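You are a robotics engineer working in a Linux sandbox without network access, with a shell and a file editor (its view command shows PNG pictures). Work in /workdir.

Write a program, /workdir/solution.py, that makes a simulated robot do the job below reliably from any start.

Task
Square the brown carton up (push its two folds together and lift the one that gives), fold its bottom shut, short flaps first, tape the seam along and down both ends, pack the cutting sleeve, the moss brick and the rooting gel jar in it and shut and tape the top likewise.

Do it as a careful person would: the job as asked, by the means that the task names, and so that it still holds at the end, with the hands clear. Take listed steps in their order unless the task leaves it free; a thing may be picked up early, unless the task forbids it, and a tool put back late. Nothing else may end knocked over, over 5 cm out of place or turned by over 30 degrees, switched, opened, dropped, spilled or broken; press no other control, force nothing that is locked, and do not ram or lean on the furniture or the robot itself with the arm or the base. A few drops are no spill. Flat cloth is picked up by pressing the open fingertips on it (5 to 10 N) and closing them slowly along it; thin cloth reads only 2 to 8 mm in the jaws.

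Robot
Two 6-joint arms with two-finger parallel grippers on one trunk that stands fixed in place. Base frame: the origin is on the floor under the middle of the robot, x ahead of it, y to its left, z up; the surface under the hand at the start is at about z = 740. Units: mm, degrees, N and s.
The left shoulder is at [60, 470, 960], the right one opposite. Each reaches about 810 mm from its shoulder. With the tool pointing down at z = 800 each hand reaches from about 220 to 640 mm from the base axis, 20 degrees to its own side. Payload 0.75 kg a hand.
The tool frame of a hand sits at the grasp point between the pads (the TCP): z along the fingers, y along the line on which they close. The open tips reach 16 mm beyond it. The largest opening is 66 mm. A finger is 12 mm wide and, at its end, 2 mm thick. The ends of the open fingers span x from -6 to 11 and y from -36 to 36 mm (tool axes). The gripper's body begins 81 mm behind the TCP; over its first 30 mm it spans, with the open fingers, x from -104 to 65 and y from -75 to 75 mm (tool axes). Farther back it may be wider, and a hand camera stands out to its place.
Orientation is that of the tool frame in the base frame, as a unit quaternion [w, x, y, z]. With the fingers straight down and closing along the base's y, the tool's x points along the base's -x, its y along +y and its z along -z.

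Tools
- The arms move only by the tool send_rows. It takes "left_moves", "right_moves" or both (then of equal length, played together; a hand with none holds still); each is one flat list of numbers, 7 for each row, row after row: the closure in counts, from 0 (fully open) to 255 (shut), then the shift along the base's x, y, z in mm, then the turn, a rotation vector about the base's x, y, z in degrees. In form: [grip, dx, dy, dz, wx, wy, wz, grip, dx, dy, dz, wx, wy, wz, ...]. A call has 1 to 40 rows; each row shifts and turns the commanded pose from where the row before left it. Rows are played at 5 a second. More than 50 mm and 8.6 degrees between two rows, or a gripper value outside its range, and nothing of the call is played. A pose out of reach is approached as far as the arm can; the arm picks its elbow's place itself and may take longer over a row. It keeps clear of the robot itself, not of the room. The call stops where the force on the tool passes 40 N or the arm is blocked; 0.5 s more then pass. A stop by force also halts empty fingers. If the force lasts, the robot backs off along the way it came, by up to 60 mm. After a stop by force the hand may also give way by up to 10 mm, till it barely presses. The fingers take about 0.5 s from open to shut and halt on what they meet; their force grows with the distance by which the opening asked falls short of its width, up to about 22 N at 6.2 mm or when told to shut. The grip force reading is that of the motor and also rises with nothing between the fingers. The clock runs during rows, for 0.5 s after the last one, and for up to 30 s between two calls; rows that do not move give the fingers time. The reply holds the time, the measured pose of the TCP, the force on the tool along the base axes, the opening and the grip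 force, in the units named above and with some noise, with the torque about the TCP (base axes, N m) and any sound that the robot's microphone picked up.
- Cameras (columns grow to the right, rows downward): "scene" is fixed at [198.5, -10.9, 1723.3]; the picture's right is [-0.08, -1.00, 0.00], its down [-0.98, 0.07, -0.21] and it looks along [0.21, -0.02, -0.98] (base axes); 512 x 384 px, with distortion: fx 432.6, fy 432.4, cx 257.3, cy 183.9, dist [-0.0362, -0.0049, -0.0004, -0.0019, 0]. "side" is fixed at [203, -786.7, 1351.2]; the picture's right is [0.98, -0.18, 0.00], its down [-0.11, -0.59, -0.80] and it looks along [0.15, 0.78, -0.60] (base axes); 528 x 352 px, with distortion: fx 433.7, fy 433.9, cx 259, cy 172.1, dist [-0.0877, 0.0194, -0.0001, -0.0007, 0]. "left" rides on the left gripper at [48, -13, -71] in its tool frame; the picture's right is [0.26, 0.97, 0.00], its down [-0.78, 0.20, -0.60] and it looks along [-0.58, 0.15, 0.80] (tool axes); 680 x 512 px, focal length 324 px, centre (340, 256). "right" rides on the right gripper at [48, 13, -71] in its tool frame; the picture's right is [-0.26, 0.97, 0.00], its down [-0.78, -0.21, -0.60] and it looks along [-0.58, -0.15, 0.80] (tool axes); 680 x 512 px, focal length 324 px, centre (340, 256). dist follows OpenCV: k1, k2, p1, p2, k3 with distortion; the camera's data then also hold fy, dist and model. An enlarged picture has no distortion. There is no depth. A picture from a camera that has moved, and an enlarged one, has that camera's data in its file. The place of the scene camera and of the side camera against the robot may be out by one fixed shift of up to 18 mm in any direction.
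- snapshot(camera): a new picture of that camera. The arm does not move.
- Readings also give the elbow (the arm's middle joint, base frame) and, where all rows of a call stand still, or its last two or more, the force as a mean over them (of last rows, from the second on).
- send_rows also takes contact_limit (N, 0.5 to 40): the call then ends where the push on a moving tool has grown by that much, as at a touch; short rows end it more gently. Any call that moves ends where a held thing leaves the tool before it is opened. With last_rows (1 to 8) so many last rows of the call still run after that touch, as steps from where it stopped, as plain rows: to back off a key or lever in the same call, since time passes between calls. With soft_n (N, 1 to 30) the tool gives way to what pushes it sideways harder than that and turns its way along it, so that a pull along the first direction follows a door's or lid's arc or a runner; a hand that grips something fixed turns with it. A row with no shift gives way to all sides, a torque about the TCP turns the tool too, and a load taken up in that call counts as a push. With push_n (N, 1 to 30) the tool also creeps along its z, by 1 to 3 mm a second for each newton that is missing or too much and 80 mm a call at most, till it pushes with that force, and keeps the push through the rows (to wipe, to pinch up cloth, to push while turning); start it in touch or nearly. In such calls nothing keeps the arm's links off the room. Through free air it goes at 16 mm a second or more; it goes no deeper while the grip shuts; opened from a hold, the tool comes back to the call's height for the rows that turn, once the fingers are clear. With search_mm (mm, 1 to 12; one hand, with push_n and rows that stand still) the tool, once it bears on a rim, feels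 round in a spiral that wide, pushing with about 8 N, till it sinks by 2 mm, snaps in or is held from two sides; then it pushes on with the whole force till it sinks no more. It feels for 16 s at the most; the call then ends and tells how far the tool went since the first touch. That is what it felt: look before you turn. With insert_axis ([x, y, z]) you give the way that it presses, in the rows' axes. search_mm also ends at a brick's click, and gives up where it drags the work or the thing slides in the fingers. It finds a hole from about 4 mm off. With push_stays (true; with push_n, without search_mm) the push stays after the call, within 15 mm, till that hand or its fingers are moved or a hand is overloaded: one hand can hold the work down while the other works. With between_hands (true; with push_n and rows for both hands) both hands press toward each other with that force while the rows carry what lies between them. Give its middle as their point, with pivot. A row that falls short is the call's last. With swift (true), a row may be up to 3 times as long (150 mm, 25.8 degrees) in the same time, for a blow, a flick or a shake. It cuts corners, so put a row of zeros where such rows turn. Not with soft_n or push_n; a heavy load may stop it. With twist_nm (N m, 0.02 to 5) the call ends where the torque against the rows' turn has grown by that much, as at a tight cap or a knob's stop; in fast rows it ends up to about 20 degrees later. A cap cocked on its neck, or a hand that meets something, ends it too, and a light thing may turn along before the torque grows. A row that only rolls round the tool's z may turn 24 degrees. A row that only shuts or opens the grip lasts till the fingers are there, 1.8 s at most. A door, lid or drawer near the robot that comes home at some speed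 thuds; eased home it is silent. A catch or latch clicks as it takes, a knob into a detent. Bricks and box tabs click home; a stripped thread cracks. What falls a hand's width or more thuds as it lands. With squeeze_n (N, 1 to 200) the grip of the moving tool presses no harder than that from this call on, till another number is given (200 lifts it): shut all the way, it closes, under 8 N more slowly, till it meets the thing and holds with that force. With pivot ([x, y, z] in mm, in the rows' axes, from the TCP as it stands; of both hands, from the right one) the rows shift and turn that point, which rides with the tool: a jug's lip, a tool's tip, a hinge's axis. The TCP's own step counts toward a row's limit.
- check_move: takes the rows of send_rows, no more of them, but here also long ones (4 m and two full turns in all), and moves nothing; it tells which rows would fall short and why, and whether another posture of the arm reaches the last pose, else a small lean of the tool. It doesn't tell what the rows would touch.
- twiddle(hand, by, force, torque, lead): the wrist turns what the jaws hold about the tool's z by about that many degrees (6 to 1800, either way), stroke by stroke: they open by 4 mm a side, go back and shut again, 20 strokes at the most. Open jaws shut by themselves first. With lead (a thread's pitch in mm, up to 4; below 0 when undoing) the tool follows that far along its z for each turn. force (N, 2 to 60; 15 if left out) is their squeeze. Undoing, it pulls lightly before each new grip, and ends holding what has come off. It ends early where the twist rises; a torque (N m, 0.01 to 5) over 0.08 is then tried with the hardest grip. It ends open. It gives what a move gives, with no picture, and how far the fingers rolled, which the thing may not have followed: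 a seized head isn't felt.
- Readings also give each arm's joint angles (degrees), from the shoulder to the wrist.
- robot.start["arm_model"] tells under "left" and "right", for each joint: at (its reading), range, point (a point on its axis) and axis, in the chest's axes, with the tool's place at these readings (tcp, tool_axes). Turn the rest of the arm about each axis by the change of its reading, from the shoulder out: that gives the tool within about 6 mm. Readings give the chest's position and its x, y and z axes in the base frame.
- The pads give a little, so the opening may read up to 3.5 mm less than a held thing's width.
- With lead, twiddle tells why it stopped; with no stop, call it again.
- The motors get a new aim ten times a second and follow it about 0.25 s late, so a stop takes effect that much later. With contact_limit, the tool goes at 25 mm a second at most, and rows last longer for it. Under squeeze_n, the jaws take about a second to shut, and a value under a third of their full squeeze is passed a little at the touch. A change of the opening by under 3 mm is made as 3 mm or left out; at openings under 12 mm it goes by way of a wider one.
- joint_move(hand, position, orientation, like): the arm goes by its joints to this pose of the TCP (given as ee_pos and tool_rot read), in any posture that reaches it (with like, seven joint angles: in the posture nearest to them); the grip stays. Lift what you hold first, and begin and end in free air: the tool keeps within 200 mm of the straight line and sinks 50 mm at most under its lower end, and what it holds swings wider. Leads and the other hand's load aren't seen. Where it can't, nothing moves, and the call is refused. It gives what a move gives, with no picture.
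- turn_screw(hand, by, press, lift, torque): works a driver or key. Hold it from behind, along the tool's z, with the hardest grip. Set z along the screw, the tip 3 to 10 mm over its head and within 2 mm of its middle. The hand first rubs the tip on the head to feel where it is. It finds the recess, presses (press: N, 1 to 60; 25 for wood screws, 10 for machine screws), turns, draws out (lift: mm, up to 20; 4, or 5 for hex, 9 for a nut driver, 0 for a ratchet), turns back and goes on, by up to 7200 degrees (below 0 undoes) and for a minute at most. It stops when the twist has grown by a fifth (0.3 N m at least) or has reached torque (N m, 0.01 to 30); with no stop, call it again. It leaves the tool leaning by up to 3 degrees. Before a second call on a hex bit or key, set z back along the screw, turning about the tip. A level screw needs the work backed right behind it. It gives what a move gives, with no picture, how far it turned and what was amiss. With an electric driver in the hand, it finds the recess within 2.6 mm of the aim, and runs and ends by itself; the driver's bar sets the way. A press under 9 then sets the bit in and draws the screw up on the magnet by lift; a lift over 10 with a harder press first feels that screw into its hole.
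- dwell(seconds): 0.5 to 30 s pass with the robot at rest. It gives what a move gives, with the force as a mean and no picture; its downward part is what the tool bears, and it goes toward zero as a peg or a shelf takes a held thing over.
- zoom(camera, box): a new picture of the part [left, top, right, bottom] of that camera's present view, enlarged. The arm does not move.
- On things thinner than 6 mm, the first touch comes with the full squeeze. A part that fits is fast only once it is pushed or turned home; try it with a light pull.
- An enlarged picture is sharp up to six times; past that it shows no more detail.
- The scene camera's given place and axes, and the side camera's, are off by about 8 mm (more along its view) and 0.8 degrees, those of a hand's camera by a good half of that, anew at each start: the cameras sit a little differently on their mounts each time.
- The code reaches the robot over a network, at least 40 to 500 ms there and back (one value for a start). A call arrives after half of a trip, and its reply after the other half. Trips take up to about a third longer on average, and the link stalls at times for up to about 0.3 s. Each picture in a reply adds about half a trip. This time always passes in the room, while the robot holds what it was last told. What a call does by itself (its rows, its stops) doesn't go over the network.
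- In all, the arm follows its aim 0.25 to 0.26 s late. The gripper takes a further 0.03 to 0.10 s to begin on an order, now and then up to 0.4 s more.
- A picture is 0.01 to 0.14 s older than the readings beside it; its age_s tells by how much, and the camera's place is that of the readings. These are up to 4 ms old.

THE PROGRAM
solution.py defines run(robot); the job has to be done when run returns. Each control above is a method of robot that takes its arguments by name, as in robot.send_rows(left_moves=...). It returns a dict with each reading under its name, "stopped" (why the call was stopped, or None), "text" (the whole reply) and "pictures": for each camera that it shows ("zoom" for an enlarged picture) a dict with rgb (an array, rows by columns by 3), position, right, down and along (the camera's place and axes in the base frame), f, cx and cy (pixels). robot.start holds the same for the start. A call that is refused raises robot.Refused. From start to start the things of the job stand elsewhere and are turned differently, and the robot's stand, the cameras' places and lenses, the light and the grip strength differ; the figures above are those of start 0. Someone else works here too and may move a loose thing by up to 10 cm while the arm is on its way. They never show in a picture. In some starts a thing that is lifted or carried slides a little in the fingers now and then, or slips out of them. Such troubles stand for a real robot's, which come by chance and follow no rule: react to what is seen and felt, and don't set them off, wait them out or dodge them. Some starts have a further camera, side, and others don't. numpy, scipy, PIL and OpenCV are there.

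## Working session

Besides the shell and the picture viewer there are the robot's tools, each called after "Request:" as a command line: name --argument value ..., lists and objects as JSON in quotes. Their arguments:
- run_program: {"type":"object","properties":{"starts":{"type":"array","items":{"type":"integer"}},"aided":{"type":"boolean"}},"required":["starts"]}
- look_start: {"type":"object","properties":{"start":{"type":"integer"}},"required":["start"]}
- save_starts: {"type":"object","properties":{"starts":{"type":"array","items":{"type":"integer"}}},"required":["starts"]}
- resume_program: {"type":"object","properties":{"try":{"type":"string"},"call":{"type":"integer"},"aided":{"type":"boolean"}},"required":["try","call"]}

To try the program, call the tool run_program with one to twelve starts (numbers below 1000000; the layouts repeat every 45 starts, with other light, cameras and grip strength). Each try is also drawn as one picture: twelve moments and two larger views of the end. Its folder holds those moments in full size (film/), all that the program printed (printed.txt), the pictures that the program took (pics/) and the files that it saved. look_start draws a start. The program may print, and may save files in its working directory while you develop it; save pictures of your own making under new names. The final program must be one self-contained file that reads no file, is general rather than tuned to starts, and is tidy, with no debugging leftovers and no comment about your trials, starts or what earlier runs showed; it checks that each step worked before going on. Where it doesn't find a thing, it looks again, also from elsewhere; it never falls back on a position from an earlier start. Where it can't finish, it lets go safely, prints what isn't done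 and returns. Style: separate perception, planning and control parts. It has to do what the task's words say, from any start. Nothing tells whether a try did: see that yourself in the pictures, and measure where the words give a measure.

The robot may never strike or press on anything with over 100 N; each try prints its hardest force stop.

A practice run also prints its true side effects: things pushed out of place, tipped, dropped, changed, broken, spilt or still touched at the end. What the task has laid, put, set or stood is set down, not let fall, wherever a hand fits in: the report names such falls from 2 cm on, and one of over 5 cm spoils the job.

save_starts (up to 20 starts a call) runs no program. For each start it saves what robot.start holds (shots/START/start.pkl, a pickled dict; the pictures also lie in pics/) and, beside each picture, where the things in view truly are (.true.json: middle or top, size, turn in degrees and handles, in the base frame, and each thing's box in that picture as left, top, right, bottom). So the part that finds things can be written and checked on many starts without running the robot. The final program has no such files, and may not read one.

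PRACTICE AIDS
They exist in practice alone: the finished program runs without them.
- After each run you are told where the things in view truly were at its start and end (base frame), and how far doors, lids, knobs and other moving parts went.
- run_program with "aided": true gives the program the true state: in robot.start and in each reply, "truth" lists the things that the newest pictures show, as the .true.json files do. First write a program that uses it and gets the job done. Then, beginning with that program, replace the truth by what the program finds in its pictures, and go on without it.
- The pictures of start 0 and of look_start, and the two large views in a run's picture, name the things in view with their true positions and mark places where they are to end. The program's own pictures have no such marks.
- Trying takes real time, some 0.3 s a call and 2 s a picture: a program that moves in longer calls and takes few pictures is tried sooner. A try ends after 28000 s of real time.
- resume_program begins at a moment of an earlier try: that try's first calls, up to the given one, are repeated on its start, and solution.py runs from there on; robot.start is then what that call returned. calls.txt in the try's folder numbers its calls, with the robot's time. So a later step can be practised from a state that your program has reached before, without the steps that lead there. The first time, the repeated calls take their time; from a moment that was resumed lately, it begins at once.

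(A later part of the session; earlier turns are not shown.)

Request:
run_program --starts '[127,128,129,130,131,132,133,134,135,136,137,138]' --aided false

```text
start 127: the program ran to its end; ended at 2048 s after 825 calls; force stops 0; side effects: none; picture: runs/123_start127/film.png
truly, at the start (base frame, mm): cutting sleeve middle [565.0, 170.0, 759.0], turned -111.0 degrees; brown carton inside top [406.0, -61.0, 818.0], turned -110.0 degrees; moss brick middle [447.0, 158.0, 756.0], turned -66.0 degrees; rooting gel jar middle [362.0, 184.0, 760.0], turned -83.0 degrees; brown carton front bottom flap middle [365.0, -46.0, 742.0], turned to 0.0 degrees (shut 90.0, open 0.0); brown carton left bottom flap middle [380.0, -15.0, 748.0], turned to 0.0 degrees (shut 90.0, open 0.0); brown carton back bottom flap middle [314.0, -187.0, 751.0], turned to 0.0 degrees (shut 90.0, open 0.0); brown carton right bottom flap middle [305.0, -222.0, 744.0], turned to -0.0 degrees (shut 90.0, open 0.0); brown carton left wall middle [460.0, -43.0, 748.0], turned to 2.0 degrees (shut 90.0, open 0.0); brown carton back wall middle [397.0, -217.0, 751.0], turned to 178.0 degrees (shut 90.0, open 0.0); brown carton right wall middle [385.0, -251.0, 744.0], turned to 2.0 degrees (shut 90.0, open 0.0); brown carton left top flap middle [540.0, -72.0, 748.0], turned to 0.0 degrees (shut 90.0, open 0.0); brown carton front top flap middle [532.0, -107.0, 742.0], turned to 0.0 degrees (shut 90.0, open 0.0); brown carton back top flap middle [481.0, -248.0, 751.0], turned to 0.0 degrees (shut 90.0, open 0.0); brown carton right top flap middle [465.0, -279.0, 744.0], turned to -0.0 degrees (shut 90.0, open 0.0)
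truly, at the end (base frame, mm): brown carton middle [315.0, -42.0, 792.0], turned 91.0 degrees; cutting sleeve middle [394.0, -43.0, 763.0], turned 1.0 degrees; brown carton inside top [392.0, -41.0, 748.0], turned 91.0 degrees; moss brick middle [417.0, -40.0, 798.0], turned 1.0 degrees; rooting gel jar middle [344.0, -42.0, 801.0], turned -134.0 degrees; red tape gun middle [448.0, -519.0, 769.0], turned -21.0 degrees; brown carton left top flap middle [393.0, -115.0, 838.0], turned to 91.6 degrees (shut 90.0, open 0.0); brown carton left wall middle [394.0, -153.0, 792.0], turned to 89.9 degrees (shut 90.0, open 0.0)
truly, parts that move: brown carton front bottom flap turns from 90 (shut) to 0 (open) degrees: 0 at the start, -1.5 to 90.5 on the way, 90 at the end; brown carton left bottom flap turns from 90 (shut) to 0 (open) degrees: 0 at the start, 0 to 156.4 on the way, 89.7 at the end; brown carton back bottom flap turns from 90 (shut) to 0 (open) degrees: 0 at the start, -1.4 to 90.5 on the way, 90 at the end; brown carton right bottom flap turns from 90 (shut) to 0 (open) degrees: -0 at the start, -0 to 155.7 on the way, 89.7 at the end; brown carton left wall turns from 90 (shut) to 0 (open) degrees: 2 at the start, 2 to 135 on the way, 89.9 at the end; brown carton back wall turns from 90 (shut) to 0 (open) degrees: 178 at the start, 45 to 178 on the way, 90.1 at the end; brown carton right wall turns from 90 (shut) to 0 (open) degrees: 2 at the start, 2 to 135 on the way, 89.9 at the end; brown carton left top flap turns from 90 (shut) to 0 (open) degrees: 0 at the start, 0 to 154.9 on the way, 91.6 at the end
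Trying to turn the carton: the carton is not where it was.

start 128: the program ran to its end; ended at 2320 s after 856 calls; force stops 0; side effects: none; picture: runs/123_start128/film.png
truly, at the start (base frame, mm): brown carton middle [372.0, -159.0, 742.0], turned -91.0 degrees; cutting sleeve middle [495.0, 98.0, 759.0], turned -74.0 degrees; brown carton inside top [327.0, -158.0, 818.0], turned -91.0 degrees; moss brick middle [412.0, 131.0, 756.0], turned -89.0 degrees; rooting gel jar middle [311.0, 109.0, 760.0], turned -94.0 degrees; brown carton back wall middle [370.0, -309.0, 751.0], turned to 178.0 degrees (shut 90.0, open 0.0); brown carton back top flap middle [459.0, -309.0, 751.0], turned to 0.0 degrees (shut 90.0, open 0.0); brown carton back bottom flap middle [281.0, -308.0, 751.0], turned to 0.0 degrees (shut 90.0, open 0.0); brown carton front top flap middle [460.0, -160.0, 742.0], turned to 0.0 degrees (shut 90.0, open 0.0); brown carton left wall middle [372.0, -124.0, 748.0], turned to 2.0 degrees (shut 90.0, open 0.0); brown carton left top flap middle [457.0, -124.0, 748.0], turned to 0.0 degrees (shut 90.0, open 0.0); brown carton front bottom flap middle [283.0, -158.0, 742.0], turned to 0.0 degrees (shut 90.0, open 0.0); brown carton left bottom flap middle [287.0, -123.0, 748.0], turned to 0.0 degrees (shut 90.0, open 0.0); red tape gun middle [384.0, -584.0, 769.0], turned 11.0 degrees
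truly, at the end (base frame, mm): brown carton middle [476.0, -43.0, 792.0], turned -89.0 degrees; cutting sleeve middle [403.0, -41.0, 762.0], turned 2.0 degrees; brown carton inside top [399.0, -44.0, 748.0], turned -89.0 degrees; red tape gun middle [387.0, -584.0, 769.0], turned 11.0 degrees; brown carton right top flap middle [400.0, -118.0, 839.0], turned to 90.0 degrees (shut 90.0, open 0.0); brown carton right wall middle [400.0, -156.0, 792.0], turned to 89.7 degrees (shut 90.0, open 0.0)
truly, parts that move: brown carton back wall turns from 90 (shut) to 0 (open) degrees: 178 at the start, 45 to 178 on the way, 90.3 at the end; brown carton back top flap turns from 90 (shut) to 0 (open) degrees: 0 at the start, -0.8 to 90.5 on the way, 90.3 at the end; brown carton back bottom flap turns from 90 (shut) to 0 (open) degrees: 0 at the start, -1.5 to 90.4 on the way, 90 at the end; brown carton front top flap turns from 90 (shut) to 0 (open) degrees: 0 at the start, -0.6 to 90.5 on the way, 90.2 at the end; brown carton left wall turns from 90 (shut) to 0 (open) degrees: 2 at the start, 2 to 135 on the way, 89.7 at the end; brown carton left top flap turns from 90 (shut) to 0 (open) degrees: 0 at the start, 0 to 153.6 on the way, 90.1 at the end; brown carton front bottom flap turns from 90 (shut) to 0 (open) degrees: 0 at the start, -1.5 to 90.4 on the way, 90 at the end; brown carton left bottom flap turns from 90 (shut) to 0 (open) degrees: 0 at the start, 0 to 152.9 on the way, 89.7 at the end
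Trying to pack the rooting gel jar: the rooting gel jar is not between the fingers.

start 129: the program ran to its end; ended at 2371 s after 887 calls; force stops 0; side effects: none; picture: runs/123_start129/film.png
truly, at the start (base frame, mm): brown carton middle [488.0, -129.0, 742.0], turned -76.0 degrees; cutting sleeve middle [600.0, 137.0, 759.0], turned -90.0 degrees; brown carton inside top [445.0, -140.0, 818.0], turned -76.0 degrees; moss brick middle [512.0, 70.0, 756.0], turned -93.0 degrees; rooting gel jar middle [425.0, 95.0, 760.0], turned -87.0 degrees; brown carton front bottom flap middle [402.0, -150.0, 742.0], turned to 0.0 degrees (shut 90.0, open 0.0); brown carton left bottom flap middle [397.0, -115.0, 748.0], turned to 0.0 degrees (shut 90.0, open 0.0); brown carton back bottom flap middle [438.0, -296.0, 751.0], turned to 0.0 degrees (shut 90.0, open 0.0); brown carton left wall middle [480.0, -95.0, 748.0], turned to 2.0 degrees (shut 90.0, open 0.0); brown carton back wall middle [524.0, -275.0, 751.0], turned to 178.0 degrees (shut 90.0, open 0.0); brown carton left top flap middle [562.0, -75.0, 748.0], turned to 0.0 degrees (shut 90.0, open 0.0); brown carton front top flap middle [575.0, -108.0, 742.0], turned to 0.0 degrees (shut 90.0, open 0.0); brown carton back top flap middle [610.0, -254.0, 751.0], turned to 0.0 degrees (shut 90.0, open 0.0)
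truly, at the end (base frame, mm): brown carton middle [309.0, -47.0, 792.0], turned 90.0 degrees; cutting sleeve middle [390.0, -46.0, 763.0], turned -1.0 degrees; brown carton inside top [386.0, -47.0, 748.0], turned 90.0 degrees; moss brick middle [415.0, -47.0, 798.0], turned -1.0 degrees; rooting gel jar middle [342.0, -45.0, 801.0], turned -140.0 degrees; red tape gun middle [474.0, -574.0, 769.0], turned 11.0 degrees; brown carton left top flap middle [385.0, -120.0, 838.0], turned to 92.1 degrees (shut 90.0, open 0.0); brown carton left wall middle [386.0, -158.0, 792.0], turned to 89.5 degrees (shut 90.0, open 0.0)
truly, parts that move: brown carton front bottom flap turns from 90 (shut) to 0 (open) degrees: 0 at the start, 0 to 90.4 on the way, 90 at the end; brown carton left bottom flap turns from 90 (shut) to 0 (open) degrees: 0 at the start, 0 to 153.9 on the way, 89.7 at the end; brown carton back bottom flap turns from 90 (shut) to 0 (open) degrees: 0 at the start, 0 to 90.3 on the way, 90 at the end; brown carton left wall turns from 90 (shut) to 0 (open) degrees: 2 at the start, 2 to 135 on the way, 89.5 at the end; brown carton back wall turns from 90 (shut) to 0 (open) degrees: 178 at the start, 45 to 178 on the way, 90.5 at the end; brown carton left top flap turns from 90 (shut) to 0 (open) degrees: 0 at the start, 0 to 155.8 on the way, 92.1 at the end; brown carton front top flap turns from 90 (shut) to 0 (open) degrees: 0 at the start, -1.1 to 90.5 on the way, 90.4 at the end; brown carton back top flap turns from 90 (shut) to 0 (open) degrees: 0 at the start, -0.8 to 90.5 on the way, 90.3 at the end
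Trying to pack the moss brick: stopped in row 6 (left hand): the held thing left the tool; the commanded pose is now the measured one.
Trying to pack the moss brick: the moss brick is not between the fingers.

start 130: the program ran to its end; ended at 1971 s after 813 calls; force stops 0; side effects: none; picture: runs/123_start130/film.png
truly, at the start (base frame, mm): brown carton middle [404.0, -166.0, 742.0], turned -113.0 degrees; cutting sleeve middle [513.0, 84.0, 759.0], turned -109.0 degrees; brown carton inside top [363.0, -149.0, 818.0], turned -113.0 degrees; moss brick middle [398.0, 135.0, 756.0], turned -92.0 degrees; rooting gel jar middle [318.0, 108.0, 760.0], turned -101.0 degrees; brown carton left wall middle [418.0, -134.0, 748.0], turned to 2.0 degrees (shut 90.0, open 0.0); brown carton left bottom flap middle [339.0, -101.0, 748.0], turned to 0.0 degrees (shut 90.0, open 0.0); brown carton front bottom flap middle [322.0, -132.0, 742.0], turned to 0.0 degrees (shut 90.0, open 0.0); brown carton back wall middle [346.0, -305.0, 751.0], turned to 178.0 degrees (shut 90.0, open 0.0); brown carton left top flap middle [496.0, -167.0, 748.0], turned to 0.0 degrees (shut 90.0, open 0.0); brown carton front top flap middle [486.0, -201.0, 742.0], turned to 0.0 degrees (shut 90.0, open 0.0); brown carton back bottom flap middle [264.0, -270.0, 751.0], turned to 0.0 degrees (shut 90.0, open 0.0); brown carton back top flap middle [428.0, -339.0, 751.0], turned to 0.0 degrees (shut 90.0, open 0.0); carton leaflet middle [713.0, 50.0, 873.0], turned -89.0 degrees
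truly, at the end (base frame, mm): brown carton middle [463.0, -38.0, 792.0], turned -90.0 degrees; cutting sleeve middle [389.0, -39.0, 763.0], turned 1.0 degrees; brown carton inside top [387.0, -38.0, 748.0], turned -90.0 degrees; moss brick middle [414.0, -41.0, 798.0], turned -179.0 degrees; rooting gel jar middle [338.0, -38.0, 801.0], turned -156.0 degrees; red tape gun middle [410.0, -608.0, 769.0], turned -10.0 degrees; brown carton right top flap middle [387.0, -112.0, 837.0], turned to 93.7 degrees (shut 90.0, open 0.0); brown carton right wall middle [387.0, -150.0, 792.0], turned to 90.2 degrees (shut 90.0, open 0.0)
truly, parts that move: brown carton left wall turns from 90 (shut) to 0 (open) degrees: 2 at the start, 2 to 135 on the way, 90.2 at the end; brown carton left bottom flap turns from 90 (shut) to 0 (open) degrees: 0 at the start, 0 to 157.7 on the way, 89.7 at the end; brown carton front bottom flap turns from 90 (shut) to 0 (open) degrees: 0 at the start, -1.4 to 90.6 on the way, 90 at the end; brown carton back wall turns from 90 (shut) to 0 (open) degrees: 178 at the start, 45 to 178 on the way, 89.8 at the end; brown carton left top flap turns from 90 (shut) to 0 (open) degrees: 0 at the start, 0 to 157.1 on the way, 93.9 at the end; brown carton front top flap turns from 90 (shut) to 0 (open) degrees: 0 at the start, -1.2 to 90.6 on the way, 90.5 at the end; brown carton back bottom flap turns from 90 (shut) to 0 (open) degrees: 0 at the start, -1.4 to 90.7 on the way, 90 at the end; brown carton back top flap turns from 90 (shut) to 0 (open) degrees: 0 at the start, -1.2 to 90.6 on the way, 90.6 at the end

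start 131: the program ran to its end; ended at 1997 s after 812 calls; force stops 0; side effects: none; picture: runs/123_start131/film.png
truly, at the start (base frame, mm): brown carton middle [456.0, -228.0, 742.0], turned -93.0 degrees; cutting sleeve middle [601.0, 27.0, 759.0], turned -80.0 degrees; brown carton inside top [411.0, -226.0, 818.0], turned -93.0 degrees; moss brick middle [494.0, 57.0, 756.0], turned -91.0 degrees; rooting gel jar middle [418.0, 47.0, 760.0], turned -66.0 degrees; brown carton back wall middle [448.0, -378.0, 751.0], turned to 178.0 degrees (shut 90.0, open 0.0); brown carton back bottom flap middle [360.0, -373.0, 751.0], turned to 0.0 degrees (shut 90.0, open 0.0); brown carton back top flap middle [537.0, -382.0, 751.0], turned to 0.0 degrees (shut 90.0, open 0.0); brown carton front bottom flap middle [367.0, -223.0, 742.0], turned to 0.0 degrees (shut 90.0, open 0.0); brown carton left wall middle [458.0, -193.0, 748.0], turned to 2.0 degrees (shut 90.0, open 0.0); brown carton left bottom flap middle [373.0, -189.0, 748.0], turned to 0.0 degrees (shut 90.0, open 0.0); brown carton front top flap middle [545.0, -232.0, 742.0], turned to 0.0 degrees (shut 90.0, open 0.0); brown carton left top flap middle [543.0, -197.0, 748.0], turned to 0.0 degrees (shut 90.0, open 0.0); red tape gun middle [513.0, -601.0, 769.0], turned 22.0 degrees
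truly, at the end (base frame, mm): brown carton middle [474.0, -45.0, 792.0], turned -89.0 degrees; cutting sleeve middle [401.0, -47.0, 762.0], turned 1.0 degrees; brown carton inside top [398.0, -46.0, 748.0], turned -89.0 degrees; moss brick middle [427.0, -44.0, 797.0], turned -179.0 degrees; rooting gel jar middle [354.0, -45.0, 801.0], turned -115.0 degrees; brown carton right top flap middle [399.0, -118.0, 838.0], turned to 91.3 degrees (shut 90.0, open 0.0); brown carton right wall middle [399.0, -157.0, 792.0], turned to 90.7 degrees (shut 90.0, open 0.0); red tape gun middle [518.0, -603.0, 769.0], turned 23.0 degrees
truly, parts that move: brown carton back wall turns from 90 (shut) to 0 (open) degrees: 178 at the start, 45 to 178 on the way, 89.3 at the end; brown carton back bottom flap turns from 90 (shut) to 0 (open) degrees: 0 at the start, -1.4 to 90.5 on the way, 90 at the end; brown carton back top flap turns from 90 (shut) to 0 (open) degrees: 0 at the start, -0.9 to 90.5 on the way, 90.4 at the end; brown carton front bottom flap turns from 90 (shut) to 0 (open) degrees: 0 at the start, -1.5 to 90.4 on the way, 90 at the end; brown carton left wall turns from 90 (shut) to 0 (open) degrees: 2 at the start, 2 to 135 on the way, 90.7 at the end; brown carton left bottom flap turns from 90 (shut) to 0 (open) degrees: 0 at the start, 0 to 155.4 on the way, 89.7 at the end; brown carton front top flap turns from 90 (shut) to 0 (open) degrees: 0 at the start, -0.5 to 90.5 on the way, 90.3 at the end; brown carton left top flap turns from 90 (shut) to 0 (open) degrees: 0 at the start, 0 to 156.5 on the way, 91.4 at the end

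start 132: the program ran to its end; ended at 2874 s after 961 calls; force stops 0; side effects: none; picture: runs/123_start132/film.png
truly, at the start (base frame, mm): brown carton middle [456.0, -189.0, 742.0], turned -100.0 degrees; cutting sleeve middle [546.0, 37.0, 759.0], turned -90.0 degrees; brown carton inside top [412.0, -181.0, 818.0], turned -100.0 degrees; moss brick middle [448.0, 12.0, 756.0], turned -72.0 degrees; rooting gel jar middle [361.0, 6.0, 760.0], turned -83.0 degrees; brown carton back wall middle [429.0, -336.0, 751.0], turned to 178.0 degrees (shut 90.0, open 0.0); brown carton left wall middle [462.0, -154.0, 748.0], turned to 2.0 degrees (shut 90.0, open 0.0); brown carton front bottom flap middle [368.0, -173.0, 742.0], turned to 0.0 degrees (shut 90.0, open 0.0); brown carton back bottom flap middle [341.0, -320.0, 751.0], turned to 0.0 degrees (shut 90.0, open 0.0); brown carton left bottom flap middle [378.0, -139.0, 748.0], turned to 0.0 degrees (shut 90.0, open 0.0); brown carton front top flap middle [543.0, -205.0, 742.0], turned to 0.0 degrees (shut 90.0, open 0.0); brown carton back top flap middle [516.0, -352.0, 751.0], turned to 0.0 degrees (shut 90.0, open 0.0); brown carton left top flap middle [546.0, -170.0, 748.0], turned to 0.0 degrees (shut 90.0, open 0.0); carton leaflet middle [733.0, -62.0, 873.0], turned -83.0 degrees
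truly, at the end (base frame, mm): brown carton middle [315.0, -39.0, 792.0], turned 92.0 degrees; cutting sleeve middle [395.0, -41.0, 763.0], turned 4.0 degrees; brown carton inside top [392.0, -36.0, 748.0], turned 92.0 degrees; moss brick middle [418.0, -39.0, 798.0], turned -179.0 degrees; rooting gel jar middle [347.0, -41.0, 801.0], turned -136.0 degrees; brown carton left top flap middle [395.0, -110.0, 836.0], turned to 94.9 degrees (shut 90.0, open 0.0); brown carton left wall middle [397.0, -148.0, 792.0], turned to 90.3 degrees (shut 90.0, open 0.0); red tape gun middle [520.0, -634.0, 769.0], turned 21.0 degrees
truly, parts that move: brown carton back wall turns from 90 (shut) to 0 (open) degrees: 178 at the start, 45 to 178 on the way, 89.7 at the end; brown carton left wall turns from 90 (shut) to 0 (open) degrees: 2 at the start, 2 to 135 on the way, 90.3 at the end; brown carton front bottom flap turns from 90 (shut) to 0 (open) degrees: 0 at the start, 0 to 90.6 on the way, 90 at the end; brown carton back bottom flap turns from 90 (shut) to 0 (open) degrees: 0 at the start, 0 to 90.6 on the way, 90 at the end; brown carton left bottom flap turns from 90 (shut) to 0 (open) degrees: 0 at the start, 0 to 158.9 on the way, 90.4 at the end; brown carton front top flap turns from 90 (shut) to 0 (open) degrees: 0 at the start, -1 to 90.7 on the way, 90.7 at the end; brown carton back top flap turns from 90 (shut) to 0 (open) degrees: 0 at the start, -1.3 to 90.7 on the way, 90.6 at the end; brown carton left top flap turns from 90 (shut) to 0 (open) degrees: 0 at the start, 0 to 155.8 on the way, 94.9 at the end
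Trying to pack the cutting sleeve: the left hand lands on something.

start 133: the program ran to its end; ended at 2108 s after 883 calls; force stops 0; side effects: none; picture: runs/123_start133/film.png
truly, at the start (base frame, mm): brown carton middle [430.0, -145.0, 742.0], turned -90.0 degrees; cutting sleeve middle [560.0, 120.0, 759.0], turned -90.0 degrees; brown carton inside top [385.0, -145.0, 818.0], turned -90.0 degrees; moss brick middle [460.0, 120.0, 756.0], turned -90.0 degrees; rooting gel jar middle [360.0, 120.0, 760.0], turned -90.0 degrees; brown carton left bottom flap middle [345.0, -110.0, 748.0], turned to 0.0 degrees (shut 90.0, open 0.0); brown carton front bottom flap middle [341.0, -145.0, 742.0], turned to 0.0 degrees (shut 90.0, open 0.0); brown carton back bottom flap middle [341.0, -295.0, 751.0], turned to 0.0 degrees (shut 90.0, open 0.0); brown carton left wall middle [430.0, -110.0, 748.0], turned to 2.0 degrees (shut 90.0, open 0.0); brown carton back wall middle [430.0, -295.0, 751.0], turned to 178.0 degrees (shut 90.0, open 0.0); brown carton right bottom flap middle [345.0, -330.0, 744.0], turned to -0.0 degrees (shut 90.0, open 0.0); brown carton right wall middle [430.0, -330.0, 744.0], turned to 2.0 degrees (shut 90.0, open 0.0); brown carton left top flap middle [515.0, -110.0, 748.0], turned to 0.0 degrees (shut 90.0, open 0.0); brown carton front top flap middle [519.0, -145.0, 742.0], turned to 0.0 degrees (shut 90.0, open 0.0); brown carton back top flap middle [519.0, -295.0, 751.0], turned to 0.0 degrees (shut 90.0, open 0.0); brown carton right top flap middle [515.0, -330.0, 744.0], turned to -0.0 degrees (shut 90.0, open 0.0)
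truly, at the end (base frame, mm): brown carton middle [467.0, -39.0, 792.0], turned -90.0 degrees; cutting sleeve middle [393.0, -41.0, 763.0], turned 0.0 degrees; brown carton inside top [390.0, -39.0, 748.0], turned -90.0 degrees; moss brick middle [418.0, -43.0, 798.0], turned -179.0 degrees; rooting gel jar middle [343.0, -41.0, 801.0], turned -139.0 degrees; red tape gun middle [472.0, -559.0, 769.0], turned 1.0 degrees; brown carton right top flap middle [390.0, -113.0, 837.0], turned to 93.1 degrees (shut 90.0, open 0.0); brown carton right wall middle [390.0, -151.0, 792.0], turned to 89.8 degrees (shut 90.0, open 0.0)
truly, parts that move: brown carton left bottom flap turns from 90 (shut) to 0 (open) degrees: 0 at the start, 0 to 158 on the way, 89.7 at the end; brown carton front bottom flap turns from 90 (shut) to 0 (open) degrees: 0 at the start, -1.5 to 90.5 on the way, 90 at the end; brown carton back bottom flap turns from 90 (shut) to 0 (open) degrees: 0 at the start, -1.5 to 90.5 on the way, 90 at the end; brown carton left wall turns from 90 (shut) to 0 (open) degrees: 2 at the start, 2 to 135 on the way, 89.8 at the end; brown carton back wall turns from 90 (shut) to 0 (open) degrees: 178 at the start, 45 to 178 on the way, 90.2 at the end; brown carton right bottom flap turns from 90 (shut) to 0 (open) degrees: -0 at the start, -0 to 155.2 on the way, 89.7 at the end; brown carton right wall turns from 90 (shut) to 0 (open) degrees: 2 at the start, 2 to 135 on the way, 89.8 at the end; brown carton left top flap turns from 90 (shut) to 0 (open) degrees: 0 at the start, 0 to 163 on the way, 93 at the end
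Trying to put the goods aside: stopped in row 6 (left hand): the held thing left the tool; the commanded pose is now the measured one.

start 134: the program ran to its end; ended at 1972 s after 831 calls; force stops 0; side effects: none; picture: runs/123_start134/film.png
truly, at the start (base frame, mm): brown carton middle [430.0, -145.0, 742.0], turned -90.0 degrees; cutting sleeve middle [560.0, 120.0, 759.0], turned -90.0 degrees; brown carton inside top [385.0, -145.0, 818.0], turned -90.0 degrees; moss brick middle [460.0, 120.0, 756.0], turned -90.0 degrees; rooting gel jar middle [360.0, 120.0, 760.0], turned -90.0 degrees; brown carton left bottom flap middle [345.0, -110.0, 748.0], turned to 0.0 degrees (shut 90.0, open 0.0); brown carton front bottom flap middle [341.0, -145.0, 742.0], turned to 0.0 degrees (shut 90.0, open 0.0); brown carton left wall middle [430.0, -110.0, 748.0], turned to 2.0 degrees (shut 90.0, open 0.0); brown carton back bottom flap middle [341.0, -295.0, 751.0], turned to 0.0 degrees (shut 90.0, open 0.0); brown carton back wall middle [430.0, -295.0, 751.0], turned to 178.0 degrees (shut 90.0, open 0.0); brown carton left top flap middle [515.0, -110.0, 748.0], turned to 0.0 degrees (shut 90.0, open 0.0); brown carton front top flap middle [519.0, -145.0, 742.0], turned to 0.0 degrees (shut 90.0, open 0.0); brown carton back top flap middle [519.0, -295.0, 751.0], turned to 0.0 degrees (shut 90.0, open 0.0); carton leaflet middle [760.0, 50.0, 873.0], turned -90.0 degrees
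truly, at the end (base frame, mm): brown carton middle [315.0, -42.0, 792.0], turned 91.0 degrees; cutting sleeve middle [394.0, -42.0, 763.0], turned 0.0 degrees; brown carton inside top [392.0, -41.0, 748.0], turned 91.0 degrees; moss brick middle [418.0, -40.0, 797.0], turned -180.0 degrees; rooting gel jar middle [345.0, -43.0, 801.0], turned -142.0 degrees; red tape gun middle [469.0, -562.0, 769.0], turned 1.0 degrees; brown carton left top flap middle [393.0, -115.0, 837.0], turned to 93.0 degrees (shut 90.0, open 0.0); brown carton left wall middle [394.0, -153.0, 792.0], turned to 90.0 degrees (shut 90.0, open 0.0)
truly, parts that move: brown carton left bottom flap turns from 90 (shut) to 0 (open) degrees: 0 at the start, 0 to 156.4 on the way, 89.7 at the end; brown carton front bottom flap turns from 90 (shut) to 0 (open) degrees: 0 at the start, -1.5 to 90.5 on the way, 90 at the end; brown carton left wall turns from 90 (shut) to 0 (open) degrees: 2 at the start, 2 to 135 on the way, 90 at the end; brown carton back bottom flap turns from 90 (shut) to 0 (open) degrees: 0 at the start, -1.4 to 90.4 on the way, 90 at the end; brown carton back wall turns from 90 (shut) to 0 (open) degrees: 178 at the start, 45 to 178 on the way, 90 at the end; brown carton left top flap turns from 90 (shut) to 0 (open) degrees: 0 at the start, 0 to 157.7 on the way, 93 at the end; brown carton front top flap turns from 90 (shut) to 0 (open) degrees: 0 at the start, -1.3 to 90.6 on the way, 90.5 at the end; brown carton back top flap turns from 90 (shut) to 0 (open) degrees: 0 at the start, -1.5 to 90.6 on the way, 90.5 at the end

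start 135: the program ran to its end; ended at 2181 s after 793 calls; force stops 0; side effects: none; picture: runs/123_start135/film.png
truly, at the start (base frame, mm): brown carton middle [382.0, -121.0, 742.0], turned -109.0 degrees; cutting sleeve middle [512.0, 123.0, 759.0], turned -100.0 degrees; brown carton inside top [340.0, -106.0, 818.0], turned -109.0 degrees; moss brick middle [394.0, 121.0, 756.0], turned -95.0 degrees; rooting gel jar middle [319.0, 129.0, 760.0], turned -95.0 degrees; brown carton front bottom flap middle [298.0, -92.0, 742.0], turned to 0.0 degrees (shut 90.0, open 0.0); brown carton left bottom flap middle [313.0, -60.0, 748.0], turned to 0.0 degrees (shut 90.0, open 0.0); brown carton left wall middle [393.0, -87.0, 748.0], turned to 2.0 degrees (shut 90.0, open 0.0); brown carton back bottom flap middle [250.0, -234.0, 751.0], turned to 0.0 degrees (shut 90.0, open 0.0); brown carton back wall middle [334.0, -263.0, 751.0], turned to 178.0 degrees (shut 90.0, open 0.0); brown carton right bottom flap middle [243.0, -269.0, 744.0], turned to -0.0 degrees (shut 90.0, open 0.0); brown carton left top flap middle [474.0, -114.0, 748.0], turned to 0.0 degrees (shut 90.0, open 0.0); brown carton right wall middle [323.0, -296.0, 744.0], turned to 2.0 degrees (shut 90.0, open 0.0); brown carton front top flap middle [466.0, -149.0, 742.0], turned to 0.0 degrees (shut 90.0, open 0.0); brown carton back top flap middle [419.0, -291.0, 751.0], turned to 0.0 degrees (shut 90.0, open 0.0); brown carton right top flap middle [404.0, -323.0, 744.0], turned to -0.0 degrees (shut 90.0, open 0.0)
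truly, at the end (base frame, mm): brown carton middle [470.0, -43.0, 792.0], turned -88.0 degrees; cutting sleeve middle [398.0, -48.0, 762.0], turned 1.0 degrees; brown carton inside top [393.0, -45.0, 748.0], turned -88.0 degrees; moss brick middle [422.0, -47.0, 797.0], turned -178.0 degrees; rooting gel jar middle [349.0, -48.0, 801.0], turned -145.0 degrees; red tape gun middle [431.0, -596.0, 769.0], turned 0.0 degrees; brown carton right top flap middle [395.0, -119.0, 836.0], turned to 94.3 degrees (shut 90.0, open 0.0); brown carton right wall middle [396.0, -157.0, 792.0], turned to 89.9 degrees (shut 90.0, open 0.0)
truly, parts that move: brown carton front bottom flap turns from 90 (shut) to 0 (open) degrees: 0 at the start, -1.5 to 90.3 on the way, 90 at the end; brown carton left bottom flap turns from 90 (shut) to 0 (open) degrees: 0 at the start, 0 to 153.5 on the way, 89.7 at the end; brown carton left wall turns from 90 (shut) to 0 (open) degrees: 2 at the start, 2 to 135 on the way, 89.9 at the end; brown carton back bottom flap turns from 90 (shut) to 0 (open) degrees: 0 at the start, -1.5 to 90.4 on the way, 90 at the end; brown carton back wall turns from 90 (shut) to 0 (open) degrees: 178 at the start, 45 to 178 on the way, 90.1 at the end; brown carton right bottom flap turns from 90 (shut) to 0 (open) degrees: -0 at the start, -0 to 151.3 on the way, 89.7 at the end; brown carton left top flap turns from 90 (shut) to 0 (open) degrees: 0 at the start, 0 to 157.1 on the way, 94.3 at the end; brown carton right wall turns from 90 (shut) to 0 (open) degrees: 2 at the start, 2 to 135 on the way, 89.9 at the end

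start 136: the program ran to its end; ended at 2136 s after 869 calls; force stops 0; side effects: none; picture: runs/123_start136/film.png
truly, at the start (base frame, mm): brown carton middle [456.0, -34.0, 742.0], turned -83.0 degrees; cutting sleeve middle [550.0, 180.0, 759.0], turned -79.0 degrees; brown carton inside top [412.0, -40.0, 818.0], turned -83.0 degrees; moss brick middle [453.0, 156.0, 756.0], turned -78.0 degrees; rooting gel jar middle [372.0, 176.0, 760.0], turned -78.0 degrees; brown carton left bottom flap middle [368.0, -10.0, 748.0], turned to 0.0 degrees (shut 90.0, open 0.0); brown carton front bottom flap middle [368.0, -46.0, 742.0], turned to 0.0 degrees (shut 90.0, open 0.0); brown carton back bottom flap middle [387.0, -194.0, 751.0], turned to 0.0 degrees (shut 90.0, open 0.0); brown carton left wall middle [452.0, 0.0, 748.0], turned to 2.0 degrees (shut 90.0, open 0.0); brown carton right bottom flap middle [395.0, -229.0, 744.0], turned to -0.0 degrees (shut 90.0, open 0.0); brown carton back wall middle [475.0, -183.0, 751.0], turned to 178.0 degrees (shut 90.0, open 0.0); brown carton left top flap middle [536.0, 11.0, 748.0], turned to 0.0 degrees (shut 90.0, open 0.0); brown carton front top flap middle [545.0, -23.0, 742.0], turned to 0.0 degrees (shut 90.0, open 0.0); brown carton back top flap middle [563.0, -172.0, 751.0], turned to 0.0 degrees (shut 90.0, open 0.0)
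truly, at the end (base frame, mm): brown carton middle [311.0, -46.0, 792.0], turned 89.0 degrees; cutting sleeve middle [391.0, -50.0, 763.0], turned 0.0 degrees; brown carton inside top [387.0, -47.0, 748.0], turned 89.0 degrees; moss brick middle [416.0, -50.0, 798.0], turned 0.0 degrees; rooting gel jar middle [342.0, -50.0, 801.0], turned -125.0 degrees; red tape gun middle [506.0, -530.0, 769.0], turned -6.0 degrees; brown carton left top flap middle [387.0, -121.0, 838.0], turned to 91.8 degrees (shut 90.0, open 0.0); brown carton left wall middle [386.0, -159.0, 792.0], turned to 90.1 degrees (shut 90.0, open 0.0)
truly, parts that move: brown carton left bottom flap turns from 90 (shut) to 0 (open) degrees: 0 at the start, 0 to 156 on the way, 89.7 at the end; brown carton front bottom flap turns from 90 (shut) to 0 (open) degrees: 0 at the start, -1.3 to 90.4 on the way, 90 at the end; brown carton back bottom flap turns from 90 (shut) to 0 (open) degrees: 0 at the start, -1.4 to 90.4 on the way, 90 at the end; brown carton left wall turns from 90 (shut) to 0 (open) degrees: 2 at the start, 2 to 135 on the way, 90.1 at the end; brown carton right bottom flap turns from 90 (shut) to 0 (open) degrees: -0 at the start, -0 to 160.8 on the way, 89.7 at the end; brown carton back wall turns from 90 (shut) to 0 (open) degrees: 178 at the start, 45 to 178 on the way, 89.9 at the end; brown carton left top flap turns from 90 (shut) to 0 (open) degrees: 0 at the start, 0 to 158.2 on the way, 91.8 at the end; brown carton front top flap turns from 90 (shut) to 0 (open) degrees: 0 at the start, -0.8 to 90.5 on the way, 90.4 at the end
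Trying to pack the rooting gel jar: stopped in row 7 (left hand): the held thing left the tool; the commanded pose is now the measured one.

start 137: the program ran to its end; ended at 1980 s after 835 calls; force stops 0; side effects: none; picture: runs/123_start137/film.png
truly, at the start (base frame, mm): brown carton middle [436.0, -61.0, 742.0], turned -97.0 degrees; cutting sleeve middle [561.0, 154.0, 759.0], turned -89.0 degrees; brown carton inside top [391.0, -55.0, 818.0], turned -97.0 degrees; moss brick middle [468.0, 136.0, 756.0], turned -88.0 degrees; rooting gel jar middle [372.0, 160.0, 760.0], turned -87.0 degrees; brown carton front bottom flap middle [348.0, -50.0, 742.0], turned to 0.0 degrees (shut 90.0, open 0.0); brown carton left bottom flap middle [356.0, -15.0, 748.0], turned to 0.0 degrees (shut 90.0, open 0.0); brown carton back bottom flap middle [329.0, -199.0, 751.0], turned to 0.0 degrees (shut 90.0, open 0.0); brown carton left wall middle [440.0, -26.0, 748.0], turned to 2.0 degrees (shut 90.0, open 0.0); brown carton back wall middle [417.0, -210.0, 751.0], turned to 178.0 degrees (shut 90.0, open 0.0); brown carton right bottom flap middle [328.0, -234.0, 744.0], turned to -0.0 degrees (shut 90.0, open 0.0); brown carton right wall middle [413.0, -245.0, 744.0], turned to 2.0 degrees (shut 90.0, open 0.0); brown carton left top flap middle [524.0, -37.0, 748.0], turned to 0.0 degrees (shut 90.0, open 0.0); brown carton front top flap middle [524.0, -72.0, 742.0], turned to 0.0 degrees (shut 90.0, open 0.0); brown carton back top flap middle [505.0, -221.0, 751.0], turned to 0.0 degrees (shut 90.0, open 0.0); brown carton right top flap middle [497.0, -255.0, 744.0], turned to -0.0 degrees (shut 90.0, open 0.0)
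truly, at the end (base frame, mm): brown carton middle [309.0, -41.0, 792.0], turned 89.0 degrees; cutting sleeve middle [384.0, -49.0, 763.0], turned -1.0 degrees; brown carton inside top [385.0, -42.0, 748.0], turned 89.0 degrees; moss brick middle [407.0, -47.0, 798.0], turned 179.0 degrees; rooting gel jar middle [335.0, -47.0, 801.0], turned -140.0 degrees; red tape gun middle [426.0, -534.0, 769.0], turned 23.0 degrees; brown carton left top flap middle [385.0, -116.0, 838.0], turned to 92.2 degrees (shut 90.0, open 0.0); brown carton left wall middle [384.0, -154.0, 792.0], turned to 90.1 degrees (shut 90.0, open 0.0)
truly, parts that move: brown carton front bottom flap turns from 90 (shut) to 0 (open) degrees: 0 at the start, -1.3 to 90.6 on the way, 90 at the end; brown carton left bottom flap turns from 90 (shut) to 0 (open) degrees: 0 at the start, 0 to 159.1 on the way, 90.3 at the end; brown carton back bottom flap turns from 90 (shut) to 0 (open) degrees: 0 at the start, -1.4 to 90.6 on the way, 90 at the end; brown carton left wall turns from 90 (shut) to 0 (open) degrees: 2 at the start, 2 to 135 on the way, 90.1 at the end; brown carton back wall turns from 90 (shut) to 0 (open) degrees: 178 at the start, 45 to 178 on the way, 89.9 at the end; brown carton right bottom flap turns from 90 (shut) to 0 (open) degrees: -0 at the start, -0 to 156.5 on the way, 89.7 at the end; brown carton right wall turns from 90 (shut) to 0 (open) degrees: 2 at the start, 2 to 135 on the way, 90.1 at the end; brown carton left top flap turns from 90 (shut) to 0 (open) degrees: 0 at the start, 0 to 154.1 on the way, 92.2 at the end
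Trying to put the goods aside: the left hand lands on something.

start 138: the program ran to its end; ended at 2032 s after 816 calls; force stops 0; side effects: none; picture: runs/123_start138/film.png
truly, at the start (base frame, mm): brown carton middle [428.0, -191.0, 742.0], turned -106.0 degrees; cutting sleeve middle [558.0, 13.0, 759.0], turned -86.0 degrees; brown carton inside top [385.0, -179.0, 818.0], turned -106.0 degrees; moss brick middle [440.0, -9.0, 756.0], turned -90.0 degrees; rooting gel jar middle [361.0, 13.0, 760.0], turned -96.0 degrees; brown carton back top flap middle [471.0, -360.0, 751.0], turned to 0.0 degrees (shut 90.0, open 0.0); brown carton right top flap middle [457.0, -393.0, 744.0], turned to -0.0 degrees (shut 90.0, open 0.0); brown carton back wall middle [386.0, -335.0, 751.0], turned to 178.0 degrees (shut 90.0, open 0.0); brown carton right wall middle [376.0, -369.0, 744.0], turned to 2.0 degrees (shut 90.0, open 0.0); brown carton back bottom flap middle [301.0, -310.0, 751.0], turned to 0.0 degrees (shut 90.0, open 0.0); brown carton front top flap middle [513.0, -216.0, 742.0], turned to 0.0 degrees (shut 90.0, open 0.0); brown carton right bottom flap middle [294.0, -345.0, 744.0], turned to -0.0 degrees (shut 90.0, open 0.0); brown carton left top flap middle [519.0, -182.0, 748.0], turned to 0.0 degrees (shut 90.0, open 0.0); brown carton left wall middle [438.0, -158.0, 748.0], turned to 2.0 degrees (shut 90.0, open 0.0); brown carton left bottom flap middle [356.0, -134.0, 748.0], turned to 0.0 degrees (shut 90.0, open 0.0); brown carton front bottom flap middle [343.0, -166.0, 742.0], turned to 0.0 degrees (shut 90.0, open 0.0)
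truly, at the end (base frame, mm): brown carton middle [311.0, -41.0, 792.0], turned 91.0 degrees; cutting sleeve middle [391.0, -42.0, 763.0], turned 1.0 degrees; brown carton inside top [388.0, -40.0, 748.0], turned 91.0 degrees; moss brick middle [414.0, -43.0, 798.0], turned -179.0 degrees; rooting gel jar middle [342.0, -43.0, 801.0], turned -151.0 degrees; brown carton left top flap middle [389.0, -115.0, 837.0], turned to 92.6 degrees (shut 90.0, open 0.0); brown carton left wall middle [389.0, -153.0, 792.0], turned to 91.2 degrees (shut 90.0, open 0.0)
truly, parts that move: brown carton back top flap turns from 90 (shut) to 0 (open) degrees: 0 at the start, -1 to 90.5 on the way, 90.4 at the end; brown carton right top flap turns from 90 (shut) to 0 (open) degrees: -0 at the start, -0 to 172 on the way, 93.1 at the end; brown carton back wall turns from 90 (shut) to 0 (open) degrees: 178 at the start, 45 to 178 on the way, 88.8 at the end; brown carton right wall turns from 90 (shut) to 0 (open) degrees: 2 at the start, 2 to 135 on the way, 91.2 at the end; brown carton back bottom flap turns from 90 (shut) to 0 (open) degrees: 0 at the start, -1.5 to 90.5 on the way, 90 at the end; brown carton front top flap turns from 90 (shut) to 0 (open) degrees: 0 at the start, -1.2 to 90.5 on the way, 90.5 at the end; brown carton right bottom flap turns from 90 (shut) to 0 (open) degrees: -0 at the start, -0 to 155.4 on the way, 89.7 at the end; brown carton left top flap turns from 90 (shut) to 0 (open) degrees: 0 at the start, 0 to 157.3 on the way, 92.6 at the end
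```

```bash
cd /workdir && cp -r prog old/prog_123 && cp solution.py old/solution_123.py && python tools/verify.py 123
```

```text
(no output)
```

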